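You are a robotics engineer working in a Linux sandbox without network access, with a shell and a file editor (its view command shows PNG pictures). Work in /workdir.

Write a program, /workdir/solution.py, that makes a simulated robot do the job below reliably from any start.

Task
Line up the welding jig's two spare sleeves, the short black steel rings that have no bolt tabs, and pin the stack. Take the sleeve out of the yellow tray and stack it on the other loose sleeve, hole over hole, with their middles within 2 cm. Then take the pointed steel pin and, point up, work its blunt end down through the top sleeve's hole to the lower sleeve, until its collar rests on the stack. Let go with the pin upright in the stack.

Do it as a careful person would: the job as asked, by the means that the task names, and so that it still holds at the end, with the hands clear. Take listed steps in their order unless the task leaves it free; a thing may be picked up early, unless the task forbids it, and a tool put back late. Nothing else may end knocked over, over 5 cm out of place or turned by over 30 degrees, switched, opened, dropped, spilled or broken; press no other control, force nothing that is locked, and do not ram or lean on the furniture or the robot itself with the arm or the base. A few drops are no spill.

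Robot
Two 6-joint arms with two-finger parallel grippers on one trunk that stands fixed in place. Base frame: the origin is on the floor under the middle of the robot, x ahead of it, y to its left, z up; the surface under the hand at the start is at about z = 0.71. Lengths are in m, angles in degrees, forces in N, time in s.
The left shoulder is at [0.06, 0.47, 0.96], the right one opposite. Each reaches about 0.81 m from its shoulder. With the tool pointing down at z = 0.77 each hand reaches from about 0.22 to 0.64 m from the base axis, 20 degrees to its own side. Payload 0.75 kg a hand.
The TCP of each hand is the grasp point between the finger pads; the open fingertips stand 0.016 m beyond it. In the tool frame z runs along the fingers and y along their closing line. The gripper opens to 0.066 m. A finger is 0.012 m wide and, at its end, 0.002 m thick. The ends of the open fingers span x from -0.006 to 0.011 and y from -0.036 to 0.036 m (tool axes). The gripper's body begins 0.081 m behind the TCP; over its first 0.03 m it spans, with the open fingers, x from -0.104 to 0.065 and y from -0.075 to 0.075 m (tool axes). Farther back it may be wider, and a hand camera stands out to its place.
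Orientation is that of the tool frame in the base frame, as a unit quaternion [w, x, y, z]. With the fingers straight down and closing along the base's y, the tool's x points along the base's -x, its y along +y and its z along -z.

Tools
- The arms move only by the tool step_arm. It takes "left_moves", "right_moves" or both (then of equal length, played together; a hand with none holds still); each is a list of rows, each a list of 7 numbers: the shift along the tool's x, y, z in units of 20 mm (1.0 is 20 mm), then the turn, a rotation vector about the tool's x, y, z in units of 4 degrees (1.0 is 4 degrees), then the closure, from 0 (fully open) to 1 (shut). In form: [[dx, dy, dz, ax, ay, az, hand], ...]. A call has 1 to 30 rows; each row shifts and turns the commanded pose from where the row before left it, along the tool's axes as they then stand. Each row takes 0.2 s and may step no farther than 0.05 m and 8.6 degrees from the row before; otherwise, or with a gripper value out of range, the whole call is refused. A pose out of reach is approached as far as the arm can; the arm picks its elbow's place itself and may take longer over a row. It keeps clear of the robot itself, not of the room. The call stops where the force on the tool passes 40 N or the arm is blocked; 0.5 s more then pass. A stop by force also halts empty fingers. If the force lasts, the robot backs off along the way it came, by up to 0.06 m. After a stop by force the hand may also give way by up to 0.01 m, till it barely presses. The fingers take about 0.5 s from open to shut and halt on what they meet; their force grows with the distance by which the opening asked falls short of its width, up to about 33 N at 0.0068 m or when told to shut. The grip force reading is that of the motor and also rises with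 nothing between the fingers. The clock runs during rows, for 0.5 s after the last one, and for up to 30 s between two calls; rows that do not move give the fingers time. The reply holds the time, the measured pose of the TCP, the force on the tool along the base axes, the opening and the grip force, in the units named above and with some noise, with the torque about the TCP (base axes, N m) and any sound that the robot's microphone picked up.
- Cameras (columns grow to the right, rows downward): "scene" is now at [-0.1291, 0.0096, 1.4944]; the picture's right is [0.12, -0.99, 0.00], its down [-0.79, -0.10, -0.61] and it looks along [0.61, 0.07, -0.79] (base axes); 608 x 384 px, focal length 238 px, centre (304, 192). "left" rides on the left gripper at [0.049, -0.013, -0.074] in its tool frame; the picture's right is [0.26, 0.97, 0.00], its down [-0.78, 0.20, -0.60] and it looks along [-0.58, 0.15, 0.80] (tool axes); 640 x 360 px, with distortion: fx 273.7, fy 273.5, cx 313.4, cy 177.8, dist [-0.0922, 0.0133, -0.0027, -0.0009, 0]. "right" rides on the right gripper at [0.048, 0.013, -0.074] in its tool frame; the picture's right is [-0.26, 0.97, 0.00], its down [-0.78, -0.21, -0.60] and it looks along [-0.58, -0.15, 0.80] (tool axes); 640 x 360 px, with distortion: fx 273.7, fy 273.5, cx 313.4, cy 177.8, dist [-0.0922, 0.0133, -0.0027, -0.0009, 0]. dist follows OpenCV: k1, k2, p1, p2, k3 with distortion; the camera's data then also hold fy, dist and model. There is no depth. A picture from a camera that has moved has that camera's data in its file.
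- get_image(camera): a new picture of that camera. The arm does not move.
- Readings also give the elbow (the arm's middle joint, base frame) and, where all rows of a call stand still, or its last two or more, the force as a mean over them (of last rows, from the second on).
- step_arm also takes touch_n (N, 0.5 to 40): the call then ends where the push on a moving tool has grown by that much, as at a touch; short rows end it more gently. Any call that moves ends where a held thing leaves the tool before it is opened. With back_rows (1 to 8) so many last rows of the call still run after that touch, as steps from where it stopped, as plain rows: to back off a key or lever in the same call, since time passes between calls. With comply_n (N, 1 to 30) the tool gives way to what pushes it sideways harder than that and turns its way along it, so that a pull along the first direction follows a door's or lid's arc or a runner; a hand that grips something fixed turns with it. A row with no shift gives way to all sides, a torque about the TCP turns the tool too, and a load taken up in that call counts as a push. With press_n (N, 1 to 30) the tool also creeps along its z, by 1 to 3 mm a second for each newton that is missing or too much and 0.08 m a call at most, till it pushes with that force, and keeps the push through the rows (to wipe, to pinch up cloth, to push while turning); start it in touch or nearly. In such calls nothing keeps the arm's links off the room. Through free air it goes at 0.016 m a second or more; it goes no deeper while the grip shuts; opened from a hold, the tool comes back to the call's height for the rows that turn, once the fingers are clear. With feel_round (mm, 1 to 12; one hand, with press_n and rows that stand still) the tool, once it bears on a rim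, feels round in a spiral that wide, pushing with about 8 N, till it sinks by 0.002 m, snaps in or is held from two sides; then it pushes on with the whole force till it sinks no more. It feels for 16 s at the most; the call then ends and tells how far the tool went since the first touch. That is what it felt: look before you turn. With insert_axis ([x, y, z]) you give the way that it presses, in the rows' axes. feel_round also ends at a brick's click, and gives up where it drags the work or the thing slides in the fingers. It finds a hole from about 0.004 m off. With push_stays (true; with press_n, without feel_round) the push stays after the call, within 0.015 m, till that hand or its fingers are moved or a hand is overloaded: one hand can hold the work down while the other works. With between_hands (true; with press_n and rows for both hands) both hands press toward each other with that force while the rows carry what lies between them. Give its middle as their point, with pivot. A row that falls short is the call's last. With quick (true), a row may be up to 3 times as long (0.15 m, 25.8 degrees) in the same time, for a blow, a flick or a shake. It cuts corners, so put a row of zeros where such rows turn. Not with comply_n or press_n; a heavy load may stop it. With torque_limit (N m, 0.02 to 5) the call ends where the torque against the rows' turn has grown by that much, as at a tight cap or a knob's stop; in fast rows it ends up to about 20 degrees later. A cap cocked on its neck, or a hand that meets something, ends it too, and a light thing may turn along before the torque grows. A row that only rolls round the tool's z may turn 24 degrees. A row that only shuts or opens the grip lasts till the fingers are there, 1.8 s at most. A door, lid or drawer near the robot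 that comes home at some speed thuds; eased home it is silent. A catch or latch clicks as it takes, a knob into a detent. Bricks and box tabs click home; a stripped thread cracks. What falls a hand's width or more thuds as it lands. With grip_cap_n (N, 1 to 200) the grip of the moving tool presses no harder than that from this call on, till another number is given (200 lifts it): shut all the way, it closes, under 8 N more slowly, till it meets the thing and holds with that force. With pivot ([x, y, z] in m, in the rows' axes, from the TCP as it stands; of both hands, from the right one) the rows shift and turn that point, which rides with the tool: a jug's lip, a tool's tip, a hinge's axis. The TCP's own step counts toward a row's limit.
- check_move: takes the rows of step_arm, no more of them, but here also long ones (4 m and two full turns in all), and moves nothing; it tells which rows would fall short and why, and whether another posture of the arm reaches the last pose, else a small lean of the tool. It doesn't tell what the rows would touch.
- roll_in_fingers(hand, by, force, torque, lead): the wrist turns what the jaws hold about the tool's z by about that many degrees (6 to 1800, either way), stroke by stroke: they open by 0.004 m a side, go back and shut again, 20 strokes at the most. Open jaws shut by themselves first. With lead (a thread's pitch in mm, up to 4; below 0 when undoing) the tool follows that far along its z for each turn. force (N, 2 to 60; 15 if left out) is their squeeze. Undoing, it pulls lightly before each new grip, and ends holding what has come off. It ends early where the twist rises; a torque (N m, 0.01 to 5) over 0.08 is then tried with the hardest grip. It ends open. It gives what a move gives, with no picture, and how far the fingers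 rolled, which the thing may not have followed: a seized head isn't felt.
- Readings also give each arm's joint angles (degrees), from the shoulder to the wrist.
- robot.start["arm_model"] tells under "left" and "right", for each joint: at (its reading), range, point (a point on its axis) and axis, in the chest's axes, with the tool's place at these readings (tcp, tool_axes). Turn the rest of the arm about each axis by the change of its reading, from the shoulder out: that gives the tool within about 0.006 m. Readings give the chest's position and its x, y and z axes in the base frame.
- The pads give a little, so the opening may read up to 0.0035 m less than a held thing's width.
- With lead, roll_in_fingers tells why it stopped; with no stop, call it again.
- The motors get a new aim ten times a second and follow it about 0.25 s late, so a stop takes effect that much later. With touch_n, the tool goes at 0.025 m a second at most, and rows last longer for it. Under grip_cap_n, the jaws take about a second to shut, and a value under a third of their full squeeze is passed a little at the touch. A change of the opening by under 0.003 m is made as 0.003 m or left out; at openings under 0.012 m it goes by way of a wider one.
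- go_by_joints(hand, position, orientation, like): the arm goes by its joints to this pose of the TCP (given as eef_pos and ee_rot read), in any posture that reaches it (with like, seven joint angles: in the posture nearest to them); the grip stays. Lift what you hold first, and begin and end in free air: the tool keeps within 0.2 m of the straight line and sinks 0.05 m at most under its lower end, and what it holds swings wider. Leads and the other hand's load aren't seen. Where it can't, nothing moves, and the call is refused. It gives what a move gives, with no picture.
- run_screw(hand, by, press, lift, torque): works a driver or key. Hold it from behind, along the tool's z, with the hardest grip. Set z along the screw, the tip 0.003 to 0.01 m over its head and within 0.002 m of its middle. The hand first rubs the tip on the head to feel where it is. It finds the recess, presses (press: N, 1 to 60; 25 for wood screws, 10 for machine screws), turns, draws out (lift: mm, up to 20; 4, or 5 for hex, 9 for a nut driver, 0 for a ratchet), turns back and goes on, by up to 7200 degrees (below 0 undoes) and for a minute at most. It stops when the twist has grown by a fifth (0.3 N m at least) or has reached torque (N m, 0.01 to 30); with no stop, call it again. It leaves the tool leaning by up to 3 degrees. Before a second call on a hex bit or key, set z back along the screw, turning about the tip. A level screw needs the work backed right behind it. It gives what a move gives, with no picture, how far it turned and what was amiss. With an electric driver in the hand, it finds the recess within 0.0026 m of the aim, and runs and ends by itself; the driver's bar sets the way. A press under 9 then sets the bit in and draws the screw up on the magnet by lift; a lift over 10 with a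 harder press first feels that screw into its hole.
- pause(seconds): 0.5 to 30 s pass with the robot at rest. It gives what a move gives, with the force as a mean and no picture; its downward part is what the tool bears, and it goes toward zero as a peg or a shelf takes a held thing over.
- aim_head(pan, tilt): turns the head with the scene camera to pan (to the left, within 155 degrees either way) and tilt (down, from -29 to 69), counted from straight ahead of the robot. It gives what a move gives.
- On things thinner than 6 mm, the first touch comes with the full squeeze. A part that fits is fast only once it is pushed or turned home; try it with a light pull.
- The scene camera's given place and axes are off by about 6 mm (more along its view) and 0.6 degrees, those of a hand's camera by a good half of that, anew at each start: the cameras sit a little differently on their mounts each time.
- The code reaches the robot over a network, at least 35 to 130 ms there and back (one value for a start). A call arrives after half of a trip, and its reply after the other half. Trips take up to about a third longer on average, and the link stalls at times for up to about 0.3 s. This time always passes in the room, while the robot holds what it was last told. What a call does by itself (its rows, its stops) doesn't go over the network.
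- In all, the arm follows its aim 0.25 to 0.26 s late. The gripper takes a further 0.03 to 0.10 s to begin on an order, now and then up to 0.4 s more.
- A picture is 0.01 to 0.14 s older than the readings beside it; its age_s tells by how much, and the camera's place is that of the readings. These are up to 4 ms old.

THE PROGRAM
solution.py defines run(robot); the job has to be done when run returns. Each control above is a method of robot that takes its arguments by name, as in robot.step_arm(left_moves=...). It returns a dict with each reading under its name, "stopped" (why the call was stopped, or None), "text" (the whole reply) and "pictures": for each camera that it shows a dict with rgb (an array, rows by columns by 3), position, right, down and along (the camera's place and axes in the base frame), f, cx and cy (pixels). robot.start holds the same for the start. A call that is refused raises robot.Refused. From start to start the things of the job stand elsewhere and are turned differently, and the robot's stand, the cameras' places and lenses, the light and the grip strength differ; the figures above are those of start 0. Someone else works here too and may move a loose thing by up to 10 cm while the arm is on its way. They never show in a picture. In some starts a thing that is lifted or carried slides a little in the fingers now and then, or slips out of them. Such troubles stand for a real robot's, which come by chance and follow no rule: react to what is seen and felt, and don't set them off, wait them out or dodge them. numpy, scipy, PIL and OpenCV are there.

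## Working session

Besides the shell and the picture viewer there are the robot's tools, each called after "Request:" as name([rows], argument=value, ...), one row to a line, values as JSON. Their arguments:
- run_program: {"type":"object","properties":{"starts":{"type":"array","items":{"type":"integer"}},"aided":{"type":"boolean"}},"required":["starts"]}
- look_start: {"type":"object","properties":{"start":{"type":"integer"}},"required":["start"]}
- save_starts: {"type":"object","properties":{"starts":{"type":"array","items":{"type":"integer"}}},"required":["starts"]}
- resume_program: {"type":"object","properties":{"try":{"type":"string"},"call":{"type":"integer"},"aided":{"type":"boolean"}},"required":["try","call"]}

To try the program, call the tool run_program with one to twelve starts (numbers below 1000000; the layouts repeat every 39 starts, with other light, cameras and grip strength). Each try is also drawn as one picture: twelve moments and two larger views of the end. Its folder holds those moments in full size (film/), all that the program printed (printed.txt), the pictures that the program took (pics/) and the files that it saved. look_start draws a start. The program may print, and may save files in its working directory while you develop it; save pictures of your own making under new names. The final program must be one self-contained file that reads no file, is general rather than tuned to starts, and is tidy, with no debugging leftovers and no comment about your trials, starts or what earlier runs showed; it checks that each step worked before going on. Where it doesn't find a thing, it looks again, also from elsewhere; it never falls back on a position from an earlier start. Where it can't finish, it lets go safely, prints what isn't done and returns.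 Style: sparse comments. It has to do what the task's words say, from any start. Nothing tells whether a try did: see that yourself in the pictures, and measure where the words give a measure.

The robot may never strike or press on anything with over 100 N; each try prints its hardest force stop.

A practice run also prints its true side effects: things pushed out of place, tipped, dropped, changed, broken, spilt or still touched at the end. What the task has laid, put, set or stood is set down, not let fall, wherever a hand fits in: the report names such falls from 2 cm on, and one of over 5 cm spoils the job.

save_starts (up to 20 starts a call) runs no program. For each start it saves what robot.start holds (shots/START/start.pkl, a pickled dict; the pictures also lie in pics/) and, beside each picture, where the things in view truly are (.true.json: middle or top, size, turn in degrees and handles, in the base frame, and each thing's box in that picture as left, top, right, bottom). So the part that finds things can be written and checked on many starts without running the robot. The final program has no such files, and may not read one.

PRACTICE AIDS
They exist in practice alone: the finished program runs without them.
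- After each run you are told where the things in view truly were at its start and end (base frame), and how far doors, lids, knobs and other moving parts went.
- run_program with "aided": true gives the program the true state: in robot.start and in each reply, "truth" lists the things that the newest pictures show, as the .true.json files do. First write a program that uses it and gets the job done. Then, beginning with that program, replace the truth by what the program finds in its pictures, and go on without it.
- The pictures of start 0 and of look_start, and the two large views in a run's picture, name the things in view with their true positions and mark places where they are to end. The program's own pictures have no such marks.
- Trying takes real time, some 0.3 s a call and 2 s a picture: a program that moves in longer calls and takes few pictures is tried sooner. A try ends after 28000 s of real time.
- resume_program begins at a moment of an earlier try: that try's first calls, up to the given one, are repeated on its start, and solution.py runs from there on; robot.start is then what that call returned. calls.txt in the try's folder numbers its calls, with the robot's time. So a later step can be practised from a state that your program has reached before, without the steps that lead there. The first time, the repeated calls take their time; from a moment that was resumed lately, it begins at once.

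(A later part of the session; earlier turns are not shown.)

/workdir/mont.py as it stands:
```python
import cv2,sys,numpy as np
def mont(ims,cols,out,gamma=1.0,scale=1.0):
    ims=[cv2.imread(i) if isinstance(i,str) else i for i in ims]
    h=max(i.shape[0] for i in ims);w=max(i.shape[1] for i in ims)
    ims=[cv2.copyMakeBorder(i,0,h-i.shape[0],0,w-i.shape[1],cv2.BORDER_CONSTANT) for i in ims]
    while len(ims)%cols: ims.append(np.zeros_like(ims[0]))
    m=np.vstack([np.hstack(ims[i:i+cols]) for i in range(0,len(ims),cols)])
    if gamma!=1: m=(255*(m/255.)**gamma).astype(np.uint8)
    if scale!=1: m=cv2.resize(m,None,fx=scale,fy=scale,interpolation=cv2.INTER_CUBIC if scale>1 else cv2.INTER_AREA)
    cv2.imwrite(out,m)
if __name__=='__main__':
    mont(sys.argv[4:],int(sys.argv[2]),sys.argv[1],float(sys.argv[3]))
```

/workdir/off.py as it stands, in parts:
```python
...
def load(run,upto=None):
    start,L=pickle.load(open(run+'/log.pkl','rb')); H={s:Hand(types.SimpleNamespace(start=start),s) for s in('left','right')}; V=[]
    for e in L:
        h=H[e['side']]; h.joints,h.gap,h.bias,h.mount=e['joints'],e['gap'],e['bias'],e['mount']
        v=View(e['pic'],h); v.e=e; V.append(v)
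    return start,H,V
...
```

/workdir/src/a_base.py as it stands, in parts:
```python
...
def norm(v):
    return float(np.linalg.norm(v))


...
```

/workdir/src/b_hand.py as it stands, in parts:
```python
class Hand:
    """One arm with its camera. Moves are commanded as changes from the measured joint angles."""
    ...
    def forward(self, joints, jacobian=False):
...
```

```bash
cd /workdir; cat > t44.py <<'E'
from off import *
run='runs/'+sys.argv[1]
st,L=pickle.load(open(run+'/log.pkl','rb')); h=Hand(types.SimpleNamespace(start=st),'left')
M=pickle.load(open(run+'/mov.pkl','rb')); prev=None
np.set_printoptions(precision=1)
for i,m in enumerate(M):
    if m[0]!='left': continue
    pose,J=h.forward(m[2],True); tau=J.T@np.r_[m[7],m[8]]
    if prev is not None and (i<14 or 28<i<56 or 80<i<92): print(i,'dq',np.degrees(m[2]-prev),'lag',np.degrees(m[1]-m[2])[[1,2,4]],'tau',np.array2string(tau,precision=2),'%.0f'%norm(m[7]),'st %.3f'%m[10])
    prev=m[2]
E
python3 t44.py 040_start106
```

```text
2 dq [ 0.2 -0.2 -2.7  6.8  4.3  9.9] lag [-1.9 -0.2  0.1] tau [-0.28  2.6   0.04 -0.49 -1.49 -0.05] 8 st 0.525
3 dq [  7.5 -19.1  34.6 -30.6 -67.2 -28.1] lag [-1.3  0.5 -0.4] tau [-0.36  0.16 -5.35 -0.17 -2.72  0.05] 19 st 0.411
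4 dq [  0.1  23.1 -34.6   6.   51.3 -31.7] lag [ 0.5 -0.4  0.4] tau [-0.08  2.01  6.65  0.06  4.2   0.02] 24 st 0.525
5 dq [19.3  2.  -4.3 14.6  2.  65.9] lag [ 0.5  0.1 -0.4] tau [ 0.43  1.27  4.68 -0.42  3.46 -0.05] 17 st 0.536
6 dq [  3.5   4.6 -10.3 -24.2  11.  -92.8] lag [ 0.3 -0.1  0.1] tau [-1.58  2.2   6.2   0.15  4.39 -0.  ] 26 st 0.559
7 dq [ -7.8   3.9  -5.2   0.1  -4.2 -13.8] lag [ 0.3  0.3 -1. ] tau [-1.81  3.15  7.39 -0.07  5.98  0.02] 28 st 0.569
8 dq [ -9.9  -2.    9.9  43.3 -25.4 -25.7] lag [-2.   0.9 -0.6] tau [-2.33 -0.6  -6.15  0.42 -5.08 -0.01] 29 st 0.549
9 dq [ -8.7 -18.6  33.4   5.6 -15.2  -4.6] lag [-1.5  0.5 -0.4] tau [-1.25  0.18 -5.19  0.64 -3.12 -0.07] 20 st 0.452
10 dq [ -2.2 -22.   29.4 -68.8  -4.5  -3.2] lag [-0.7  0.7  0.2] tau [ 0.86  0.37 -3.93 -0.32 -2.56  0.08] 14 st 0.335
11 dq [-4.2 -3.1 -0.5  1.3  5.  -2.5] lag [-1.1 -0.3  0.7] tau [ 0.45  3.12  2.84  0.81 -0.26 -0.01] 10 st 0.338
12 dq [11.8  7.9 -9.6 11.6 16.3 37.4] lag [ 0.8 -0.7  0.8] tau [-0.79  0.82  4.29  0.26  2.06 -0.1 ] 13 st 0.379
13 dq [-17.5  12.7  11.6  75.9 -22.  -74.5] lag [ 0.4  1.2 -0.7] tau [ 0.54 -2.   -2.08  0.7   0.41 -0.05] 6 st 0.327
29 dq [-0.  -1.   0.3 -0.6  0.2  0.7] lag [-1.6  0.8  0.3] tau [-1.08  2.64 -3.01  0.62 -2.7   0.04] 19 st 0.324
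30 dq [ -0.1 -11.7   0.9 -12.1   5.   15. ] lag [-1.4  0.5  0.1] tau [-1.2   2.16 -3.32  0.61 -2.95  0.01] 18 st 0.320
31 dq [ 37.   39.3 -72.9 -64.9  -4.2 136. ] lag [ 0.5 -1.  -0.3] tau [-1.52  1.47  4.55 -0.08  3.42  0.04] 19 st 0.563
32 dq [ -5.1   7.2 -11.9   6.5   2.4 -10.1] lag [ 0.2 -1.   0. ] tau [-0.18  4.03  7.75 -0.14  5.57 -0.07] 36 st 0.583
33 dq [-0.5  1.1 -0.8  0.5  0.  -0.7] lag [ 0.2 -1.1 -0.2] tau [ 0.78  4.07  7.7   0.07  5.76 -0.04] 35 st 0.584
34 dq [-0.   0.2 -0.2  0.   0.  -0. ] lag [ 0.2 -1.  -0.5] tau [ 0.3   3.63  7.4  -0.03  5.64 -0.05] 35 st 0.585
35 dq [-0.   0.4 -0.4  0.   0.  -0. ] lag [ 0.  -0.6 -0.7] tau [ 0.71  4.2   7.71  0.06  5.68 -0.02] 36 st 0.585
36 dq [-0.   0.1 -0.3 -0.1 -0.   0.1] lag [-0.  -0.3 -0.8] tau [ 0.23  3.68  6.64 -0.03  4.87 -0.04] 31 st 0.586
37 dq [-0.  0. -0.  0.  0. -0.] lag [ 0.  -0.3 -0.7] tau [ 0.2   3.21  6.18 -0.05  4.62 -0.05] 30 st 0.586
38 dq [-0.  -0.   0.   0.  -0.2  0. ] lag [ 0.1 -0.2 -0.4] tau [-0.35 -1.52 -0.86 -0.04 -0.02  0.03] 3 st 0.586
39 dq [ 0.   0.1  0.1 -0.5 -0.1  0.2] lag [ 0.  -0.2 -0.1] tau [-0.34 -2.49 -2.96 -0.01 -1.72  0.02] 11 st 0.586
40 dq [-0.  -0.1  0.4 -0.  -0.1 -0.1] lag [ 0.1 -0.5  0.2] tau [ 0.11 -2.62 -3.05 -0.04 -1.72 -0.05] 11 st 0.585
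41 dq [-0.   0.1 -0.1  0.8  0.  -0.2] lag [ 0.1 -0.3  0. ] tau [ 0.94  1.31  3.54  0.1   2.66 -0.04] 20 st 0.585
42 dq [ 0.   0.2 -0.3 -0.4  0.2  0.1] lag [-0.1 -0.  -0.2] tau [0.03 4.2  7.6  0.1  5.32 0.06] 37 st 0.586
43 dq [ 0.   0.1 -0.2 -0.2  0.   0.2] lag [-0.1  0.3 -0.4] tau [0.05 3.7  7.33 0.13 5.27 0.08] 37 st 0.586
44 dq [ 0. -0. -0. -0.  0.  0.] lag [-0.1  0.3 -0.4] tau [-1.34  0.26  2.78 -0.15  2.54  0.04] 18 st 0.586
45 dq [ 0.   0.  -0.1 -0.   0.   0. ] lag [-0.   0.5 -0.4] tau [-0.57  0.78  3.7  -0.01  3.23  0.05] 22 st 0.586
46 dq [ 0.   0.1 -0.2 -0.1  0.2 -0. ] lag [-0.1  0.7 -0.6] tau [-0.7   3.5   6.96 -0.13  5.02 -0.02] 36 st 0.586
47 dq [-0.   0.  -0.1  0.1  0.   0.1] lag [-0.   1.  -0.8] tau [-0.63 -3.7  -2.3   0.01 -0.57  0.08] 6 st 0.586
48 dq [-0.  -0.2  0.3  0.   0.   0.1] lag [-2.8  0.9 -0.8] tau [-0.35  4.76  1.38 -0.15 -0.7  -0.07] 12 st 0.586
49 dq [ 0.   0.  -0.1 -0.   0.   0.1] lag [-2.8  0.9 -0.9] tau [-1.1   3.79 -0.02 -0.23 -1.6  -0.02] 17 st 0.586
50 dq [ 0.1 -0.3  0.1 -0.1 -0.3 -0. ] lag [0. 0. 0.] tau [-0.16 -0.03 -0.91 -0.14 -0.73 -0.08] 7 st 0.586
51 dq [-0. -0.  0.  0. -0. -0.] lag [ 0. -0.  0.] tau [-0.22 -1.48 -1.77 -0.16 -1.   -0.07] 7 st 0.586
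52 dq [-0.  -7.1 -0.1  0.1  5.6  0. ] lag [-1.5 -0.   0.3] tau [-0.17 -0.83 -6.1  -0.1  -5.82 -0.02] 37 st 0.586
53 dq [-0.  -0.   0.1  0.1  0.1 -0. ] lag [ 0.9  0.3 -0.3] tau [ 0.52 -2.9  -2.01  0.04 -0.64 -0.04] 5 st 0.586
54 dq [-0.   0.8  0.6  0.1 -0.8 -0.1] lag [ 1.3 -0.  -0. ] tau [-0.03 -4.17 -3.17 -0.02 -1.32 -0.01] 7 st 0.585
55 dq [-11.2 -29.   62.5 -65.3  -6.4 108.1] lag [ 1.4 -0.1  0.4] tau [ 0.08 -1.34 -0.14 -0.12  0.37 -0.04] 4 st 0.419
81 dq [ 23.2   5.4 -19.1  49.4 -14.3 -84.6] lag [ 0.9 -1.1  0.3] tau [-1.28  0.59  5.15  0.12  2.94  0.05] 21 st 0.503
82 dq [ -6.4  13.6 -23.1  15.4   7.2 -18.5] lag [ 1.1 -1.5  0.8] tau [0.15 2.82 6.91 0.04 4.08 0.  ] 30 st 0.560
83 dq [-0.3  0.4 -0.6  0.2  0.4 -0.3] lag [ 0.9 -1.   0.5] tau [0.76 2.55 6.83 0.17 4.1  0.05] 31 st 0.562
84 dq [-0.2  0.7  0.  -0.8 -0.6  0.3] lag [ 1.  -0.6 -0.1] tau [-0.03 -0.01  2.55  0.07  2.09  0.05] 14 st 0.562
85 dq [-0.   0.3 -0.1 -0.  -0.3  0.1] lag [ 0.9 -0.4  0. ] tau [ 0.32 -0.32  1.52  0.12  1.41  0.05] 9 st 0.562
86 dq [-0.  -0.   0.  -0.3 -0.   0.6] lag [-1.9 -0.3  0.1] tau [-0.62  3.07 -2.2   0.03 -2.08  0.1 ] 25 st 0.562
87 dq [ 0.  -0.1  0.1 -0.3 -0.2 -0.1] lag [-1.8 -0.2  0.3] tau [-0.14  1.14 -5.09  0.02 -3.65  0.05] 35 st 0.561
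88 dq [ 0.1 -0.   1.  -0.2 -0.2  0.5] lag [ 0.6 -1.   0.5] tau [-0.92 -1.88 -4.1  -0.06 -2.2   0.06] 18 st 0.559
89 dq [ 0.  -0.5 -0.3  0.   0.4  0.2] lag [-1.6 -1.   0.1] tau [-1.41  6.82  5.1  -0.21  1.8  -0.05] 12 st 0.560
90 dq [ 0.  -0.  -0.   0.1 -0.6 -0.2] lag [ 0.9 -1.2  0.5] tau [-0.49 -0.65  1.36 -0.08  1.38 -0.03] 9 st 0.560
91 dq [-0.   0.1 -0.   0.1  0.  -0. ] lag [ 1.2 -1.1  0.4] tau [-1.04  0.49  3.18 -0.15  2.25 -0.03] 16 st 0.560
```

```bash
cd /workdir && ls && wc -l src/* && cat build.sh && cat src/b_hand.py
```

```text
__pycache__
build.sh
caps.txt
devhooks.py
e1.py
e2.py
e3.py
e4.py
e5.py
e6.py
exp1.py
exp10.py
exp11.py
exp2.py
exp3.py
exp4.py
exp5.py
exp6.py
exp7.py
exp8.py
exp9.py
fit.py
from.txt
kin.py
kinds.txt
lay.pkl
lib0.py
mc.py
mc2.py
mont.py
off.py
pics
res.py
runs
sfm.py
shim.py
shots
solution.py
src
src_bak1
src_bak2
src_bak3
src_bak4
start0
sub.py
t1.py
t10.py
t11.py
t12.py
t13.py
t14.py
t15.py
t16.py
t17.py
t18.py
t19.py
t2.py
t20.py
t21.py
t22.py
t23.py
t24.py
t25.py
t26.py
t27.py
t28.py
t29.py
t3.py
t30.py
t31.py
t32.py
t33.py
t34.py
t35.py
t36.py
t37.py
t38.py
t39.py
t4.py
t40.py
t41.py
t42.py
t43.py
t44.py
t5.py
t6.py
t7.py
t8.py
t9.py
v
  359 src/a_base.py
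  286 src/b_hand.py
  201 src/c_scene.py
  587 src/d_job.py
 1433 total
#!/bin/bash
cd /workdir
python3 - "$@" <<'P'
import glob,sys
s='\n\n\n'.join(open(f).read().strip('\n') for f in sorted(glob.glob('src/[a-x]_*.py')))+'\n'
if 'final' not in sys.argv:
    s+=open('shim.py').read()
    for f in sys.argv[1:]: s+='\n'+open(f).read()
open('solution.py','w').write(s); compile(s,'solution.py','exec'); print(len(s.splitlines()),'lines')
P
class Hand:
    """One arm with its camera. Moves are commanded as changes from the measured joint angles."""

    JOINTS = [0, 1, 3, 4, 5, 6]
    REACH = 0.596

    def __init__(self, robot, side):
        self.robot, self.side = robot, side
        self.mirror = 1 if side == "left" else -1
        model, chest = robot.start["arm_model"][side], np.array(robot.start["chest position"])
        self.zero = np.radians(model["at"])[self.JOINTS]
        self.limits = np.radians(model["range"])[self.JOINTS]
        self.pivots = np.array(model["point"])[self.JOINTS] + chest
        self.axes = unit(np.array(model["axis"])[self.JOINTS])
        self.tcp = frame(model["tcp"] + chest, Rotation.from_matrix(np.array(model["tool_axes"]).T).as_matrix())
        self.shoulder, self.wrist_length = self.pivots[1], norm(self.tcp[:3, 3] - self.pivots[4])
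        self.bias, self.offset, self.closure, self.squeeze = np.zeros(6), np.zeros(3), 0.0, FIRM
        self.note(robot.start)
        self.command = self.joints.copy()
        self.mount = inverse(self.pose) @ camera_pose(robot.start["pictures"][side])
        self.calibrated, self.view, self.free_lag = False, None, 0.4 * DEG

    def forward(self, joints, jacobian=False):
        pose, axes, pivots = np.eye(4), [], []
        for axis, pivot, angle in zip(self.axes, self.pivots, joints - self.zero):
            axes.append(pose[:3, :3] @ axis)
            pivots.append(apply(pose, pivot))
            pose = pose @ turn_about(pivot, axis * angle)
        pose = pose @ self.tcp
        if jacobian:
            return pose, np.c_[np.cross(axes, pose[:3, 3] - np.array(pivots)), axes].T
        return pose

    def note(self, reply):
        w, x, y, z = reply[self.side + "_ee_rot"]
        read = frame(reply[self.side + "_eef_pos"] + self.offset, Rotation.from_quat([x, y, z, w]).as_matrix())
        joints = np.radians(reply[self.side + "_joint angles"])[self.JOINTS]
        pose, jacobian = self.forward(joints, True)
        weight = np.repeat([20.0, 3.0], 3)
        system = np.vstack([jacobian * weight[:, None], np.eye(6)])
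        self.joints = joints + np.linalg.lstsq(system, np.r_[difference(read, pose) * weight, np.zeros(6)])[0]
        self.gap = reply[self.side + "_grip_width"]

    def shift(self, offset):
        """Move the whole model of the arm."""
        self.offset, self.pivots, self.shoulder = self.offset + offset, self.pivots + offset, self.shoulder + offset
        self.tcp = frame(offset) @ self.tcp

    @property
    def pose(self):
        return self.forward(self.joints + self.bias)

    def bearing(self, point):
        return np.arctan2(point[1] - self.shoulder[1], point[0] - self.shoulder[0])

    def wrist(self, pose):
        return apply(pose, -UP * self.wrist_length)

    def stretch(self, pose):
        return norm(self.wrist(pose) - self.shoulder)

    def lifted(self, pose, level):
        """The pose raised to a level, and drawn in if it would be out of reach there."""
        pose = raised(pose, max(level - pose[2, 3], 0))
        return frame(unit(self.shoulder - self.wrist(pose)) * max(self.stretch(pose) - self.REACH, 0)) @ pose

    def solve(self, pose, margin=(0.1, 0.05, 0.1, 0.1, 0.1, 0.1)):
        """True joint angles for a pose, with the elbow up and the wrist bent forward; None if out of reach."""
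        if self.stretch(pose) > self.REACH + 0.006:
            return None
        joints = np.array([-self.bearing(self.wrist(pose)), 0.5, 1.5, 0.0, 0.8, 0.0])
        joints[5] = wrap(joints[0] + np.arctan2(-pose[0, 1], pose[1, 1]))
        for _ in range(40):
            now, jacobian = self.forward(joints, True)
            error = difference(pose, now)
            if np.abs(error).max() < 1e-5:
                if joints[4] < 0:
                    joints[3:] = joints[3:] * [1, -1, 1] + [np.pi, 0, np.pi]
                joints = wrap(joints)
                room = np.minimum(joints - self.limits[:, 0], self.limits[:, 1] - joints)
                return joints if np.all(room > margin) else None
            step = np.linalg.solve(jacobian.T @ jacobian + 1e-6 * np.eye(6), jacobian.T @ error)
            joints += step * min(1, 0.4 / np.abs(step).max())
        return None

    def rows(self, path):
        poses = [self.forward(joints) for joints in path]
        steps = [inverse(a) @ b for a, b in zip(poses, poses[1:])]
        return [[*(s[:3, 3] / 0.02).tolist(), *(rotvec(s[:3, :3]) / (4 * DEG)).tolist(), self.closure] for s in steps]

    def send(self, path, **options):
        """Command these joint angles, one set a row."""
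        for first in range(0, len(path), 30):
            piece = [self.command, *path[first:first + 30]]
            reply = self.robot.step_arm(**{self.side + "_moves": self.rows(piece)}, **options)
            self.note(reply)
            self.command = piece[-1]
            short = "out of reach" in reply["text"] or np.abs(self.command - self.joints).max() > 8 * DEG
            if reply["stopped"] or short:
                self.command = self.joints.copy()
                raise Trouble(f"the {self.side} arm did not get there: {reply['stopped'] or 'out of reach'}")

    @property
    def lag(self):
        """How far the shoulder trails its command: free_lag as it sinks freely, more as the hand bears down."""
        return self.command[1] - self.joints[1]

    def slack(self, joints):
        """The change of lag that friction asks for before the shoulder reverses; it grows with the arm's weight."""
        return 4.2 * DEG * level_distance(self.forward(joints)[:3, 3], self.shoulder) - 0.2 * DEG

    def play(self, goals, pace=0.03):
        """Go by the joints through true joint angles, at most pace a row."""
        path, now, way = [self.command], self.joints + self.bias, 0
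        for goal in goals:
            lag, step = path[-1][1] - (now - self.bias)[1], goal - now
            if abs(step[1]) > 0.03 * DEG:
                way = np.sign(step[1])
                taut = self.free_lag - (0.25 * DEG if way > 0 else self.slack(now))
                if (taut - lag) * way > 0.05 * DEG:
                    path.append(path[-1] + np.eye(6)[1] * np.clip(taut - lag, -3.2 * DEG, 3.2 * DEG))
            sizes = np.abs(self.rows(np.linspace(path[-1], path[-1] + step, 9)))
            count = 8 * max(norm_max(sizes[:, :3]) * 0.02 / pace, norm_max(sizes[:, 3:6]) * 4 / 7)
            path += list(np.linspace(path[-1], path[-1] + step, int(count) + 2)[1:])
            now = goal
        before = self.joints
        self.send(path[1:] + path[-1:])
        if way > 0 and self.joints[1] - before[1] > 0.15 * DEG:
            self.free_lag = min(self.lag, 0.8 * DEG)

    def route(self, poses):
        goals = [self.solve(pose, 0.02) for pose in poses]
        if any(goal is None for goal in goals):
            raise Trouble(f"a pose is out of the {self.side} arm's reach")
        return goals

    def go(self, *poses, pace=0.03):
        self.play(self.route(poses), pace)

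    def accepts(self, poses, margin=0.005):
        """Whether the robot finds the way through these poses clear of itself, with a margin to its deck."""
        path = [self.command]
        for pose in poses:
            goal = self.solve(frame([-margin, 0, -margin / 2]) @ pose, 0.02)
            if goal is None:
                return False
            path += list(np.linspace(path[-1], goal - self.bias, 30 // len(poses) + 1)[1:])
        return "every row is in reach" in self.robot.check_move(**{self.side + "_moves": self.rows(path)})["text"]

    def error(self, goal, point):
        return difference(goal @ frame(point), self.pose @ frame(point))

    def nudge(self, goal, point, least=-np.inf):
        """One feedback step of a point of the tool toward its goal; the shoulder sinks by least or more."""
        pose, jacobian = self.forward(self.joints + self.bias, True)
        jacobian[:3] += np.cross(jacobian[3:].T, pose[:3, :3] @ point).T
        weight = 1 / np.array([0.0003, 0.0003, 0.0005, 0.6 * DEG, 0.6 * DEG, 2 * DEG])
        target = self.error(goal, point) * [0.7, 0.7, 1, 0.5, 0.5, 0.5] * weight
        bounds = (np.where(np.arange(6) == 1, least, -np.inf), np.inf)
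        system = np.vstack([jacobian * weight[:, None], np.eye(6) / DEG])
        step = lsq_linear(system, np.r_[target, np.zeros(6)], bounds, method="bvls").x
        self.play([self.joints + self.bias + step], 0.01)

    def move(self, goal, point=PAD, tolerance=LOOSE):
        """Go to a pose and work a point of the tool to within a tolerance of its place."""
        if np.abs(self.error(goal, point) / LOOSE).max() > 1.5:
            self.go(goal, pace=0.015)
        for _ in range(8):
            if np.abs(self.error(goal, point) / tolerance).max() < 1:
                break
            if self.lag > 2 * DEG:
                raise Trouble("something is in the hand's way")
            self.nudge(goal, point)

    def rise(self, level):
        if self.pose[2, 3] < level:
            self.go(self.lifted(self.pose, level), pace=0.02)

    def park(self):
        self.rise(TABLE + 0.17)
        self.go(frame((0.3, 0.4 * self.mirror, 1.0), leaning(0, 0)))

    def lift(self, point, height):
        """Raise a point of the tool along the vertical."""
        start = self.pose
        for _ in range(40):
            risen = -self.error(start, point)[2]
            if risen > height:
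                return
            self.nudge(raised(start, risen + np.clip(risen / 2, 0.002, 0.005)), point)
        raise Trouble("the hand does not rise")

    def sink(self, goal, point, depth):
        """Lower a point of the tool along the vertical through its goal, at most by depth beyond it.

        Returns the height over the goal at which it stopped, or bore on something.
        """
        height, stall = -self.error(goal, point)[2], 0.0
        for _ in range(80):
            if height < -depth or stall > (0.005 if height < 0.002 else 0.012):
                break
            step = max(np.clip(height / 5, 0.001, 0.003), stall / 3)
            self.nudge(raised(goal, height - step), point, 0.05 * DEG)
            height, before = -self.error(goal, point)[2], height
            stall = max(stall + step - 2.5 * (before - height), 0.0)
        return height

    def grip(self, opening, squeeze=FIRM):
        """Ease the shoulder, so that the hand stays put, and set the fingers."""
        eased = self.command - np.eye(6)[1] * max(self.lag - self.free_lag + 0.4 * DEG, 0)
        self.send([eased])
        self.closure = float(1 - opening / OPENING)
        if squeeze == self.squeeze:
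            self.send([eased] * 5)
        else:
            self.squeeze = squeeze
            self.send([eased] * 12, grip_cap_n=squeeze)

    def look(self):
        self.view = View(self.robot.get_image(camera=self.side)["pictures"][self.side], self)
        return self.view

    def find_fingers(self, views):
        """Shift the camera on its mount till the open fingers lie where the pictures show them."""
        brightest = np.max([view.grey for view in views], axis=0)
        lines = FINGER_EDGES * [1, self.mirror, 1]
        points = np.linspace(lines[:, 0], lines[:, 1], 30, axis=1)
        for reach in (30, 20, 8, 3, 3):
            def pixels(shift):
                return views[0].pixels(apply(inverse(frame(shift) @ self.mount), points))
            now = pixels(np.zeros(3))
            normals = unit(np.gradient(now, axis=1))[..., ::-1].reshape(-1, 2) * [1, -1] * -self.mirror
            gaps, weights = find_edges(brightest, now.reshape(-1, 2), normals, np.ones(len(normals)), reach)
            fit = least_squares(lambda s: weights * (np.sum((pixels(s) - now).reshape(-1, 2) * normals, 1) - gaps),
                                np.zeros(3), x_scale=1e-3, loss="soft_l1")
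            self.mount = frame(fit.x) @ self.mount
        return np.mean(np.abs(fit.fun) < 2)

    def calibrate(self, views):
        """Find the joint biases and the camera's skew that make the pictures agree with one another."""
        if self.find_fingers(views) < 0.6:
            return False
        sift, matcher = cv2.SIFT_create(1200, contrastThreshold=0.012), cv2.BFMatcher()
        features, pairs = [], []
        for view in views:
            view.refresh()
            free = 1 - cv2.dilate(view.fingers, np.ones((11, 11), np.uint8))
            points, codes = sift.detectAndCompute(cv2.cvtColor(view.rgb, cv2.COLOR_RGB2GRAY), free)
            features.append((view.rays(cv2.KeyPoint_convert(points) - 0.25), codes) if len(points) > 10 else None)
        for i, j in zip(*np.triu_indices(len(views), 1)):
            if features[i] is None or features[j] is None:
                continue
            found = matcher.knnMatch(features[i][1], features[j][1], k=2)
            found = np.array([(a.queryIdx, a.trainIdx) for a, b in found if a.distance < 0.72 * b.distance])
            if len(found) >= 12:
                pairs.append((i, j, features[i][0][found[:, 0]], features[j][0][found[:, 1]]))
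        if len(pairs) < len(views):
            return False
        spread = np.array([0.1, 0.3, 0.3, 2.5, 3.0, 4.0, 0.4, 0.4, 0.4]) * DEG
        mount = self.mount

        def misfit(x):
            skewed = turn_about(FINGERTIP, x[6:] * spread[6:]) @ mount
            poses = [self.forward(view.joints + x[:6] * spread[:6]) @ skewed for view in views]
            errors = []
            for i, j, a, b in pairs:
                between = inverse(poses[i]) @ poses[j]
                essential = np.cross(between[:3, 3], between[:3, :3].T).T
                eb, ea = b @ essential.T, a @ essential
                errors.append(np.sum(a * eb, 1) / np.linalg.norm(np.c_[eb[:, :2], ea[:, :2]], axis=1))
            return np.concatenate(errors) * views[0].focal[0]

        def cost(x, width):
            scaled = misfit(x) / width
            return np.r_[0.3 * scaled / np.sqrt(1 + scaled ** 2), x]

        x = np.zeros(9)
        for width in (12, 4, 1.5, 0.7):
            x = least_squares(cost, x, args=(width,), max_nfev=15).x
        self.bias, self.mount = x[:6] * spread[:6], turn_about(FINGERTIP, x[6:] * spread[6:]) @ mount
        for view in views:
            view.refresh()
        self.calibrated = np.sum(np.abs(misfit(x)) < 1.5) > 20 * len(views)
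        return self.calibrated
```

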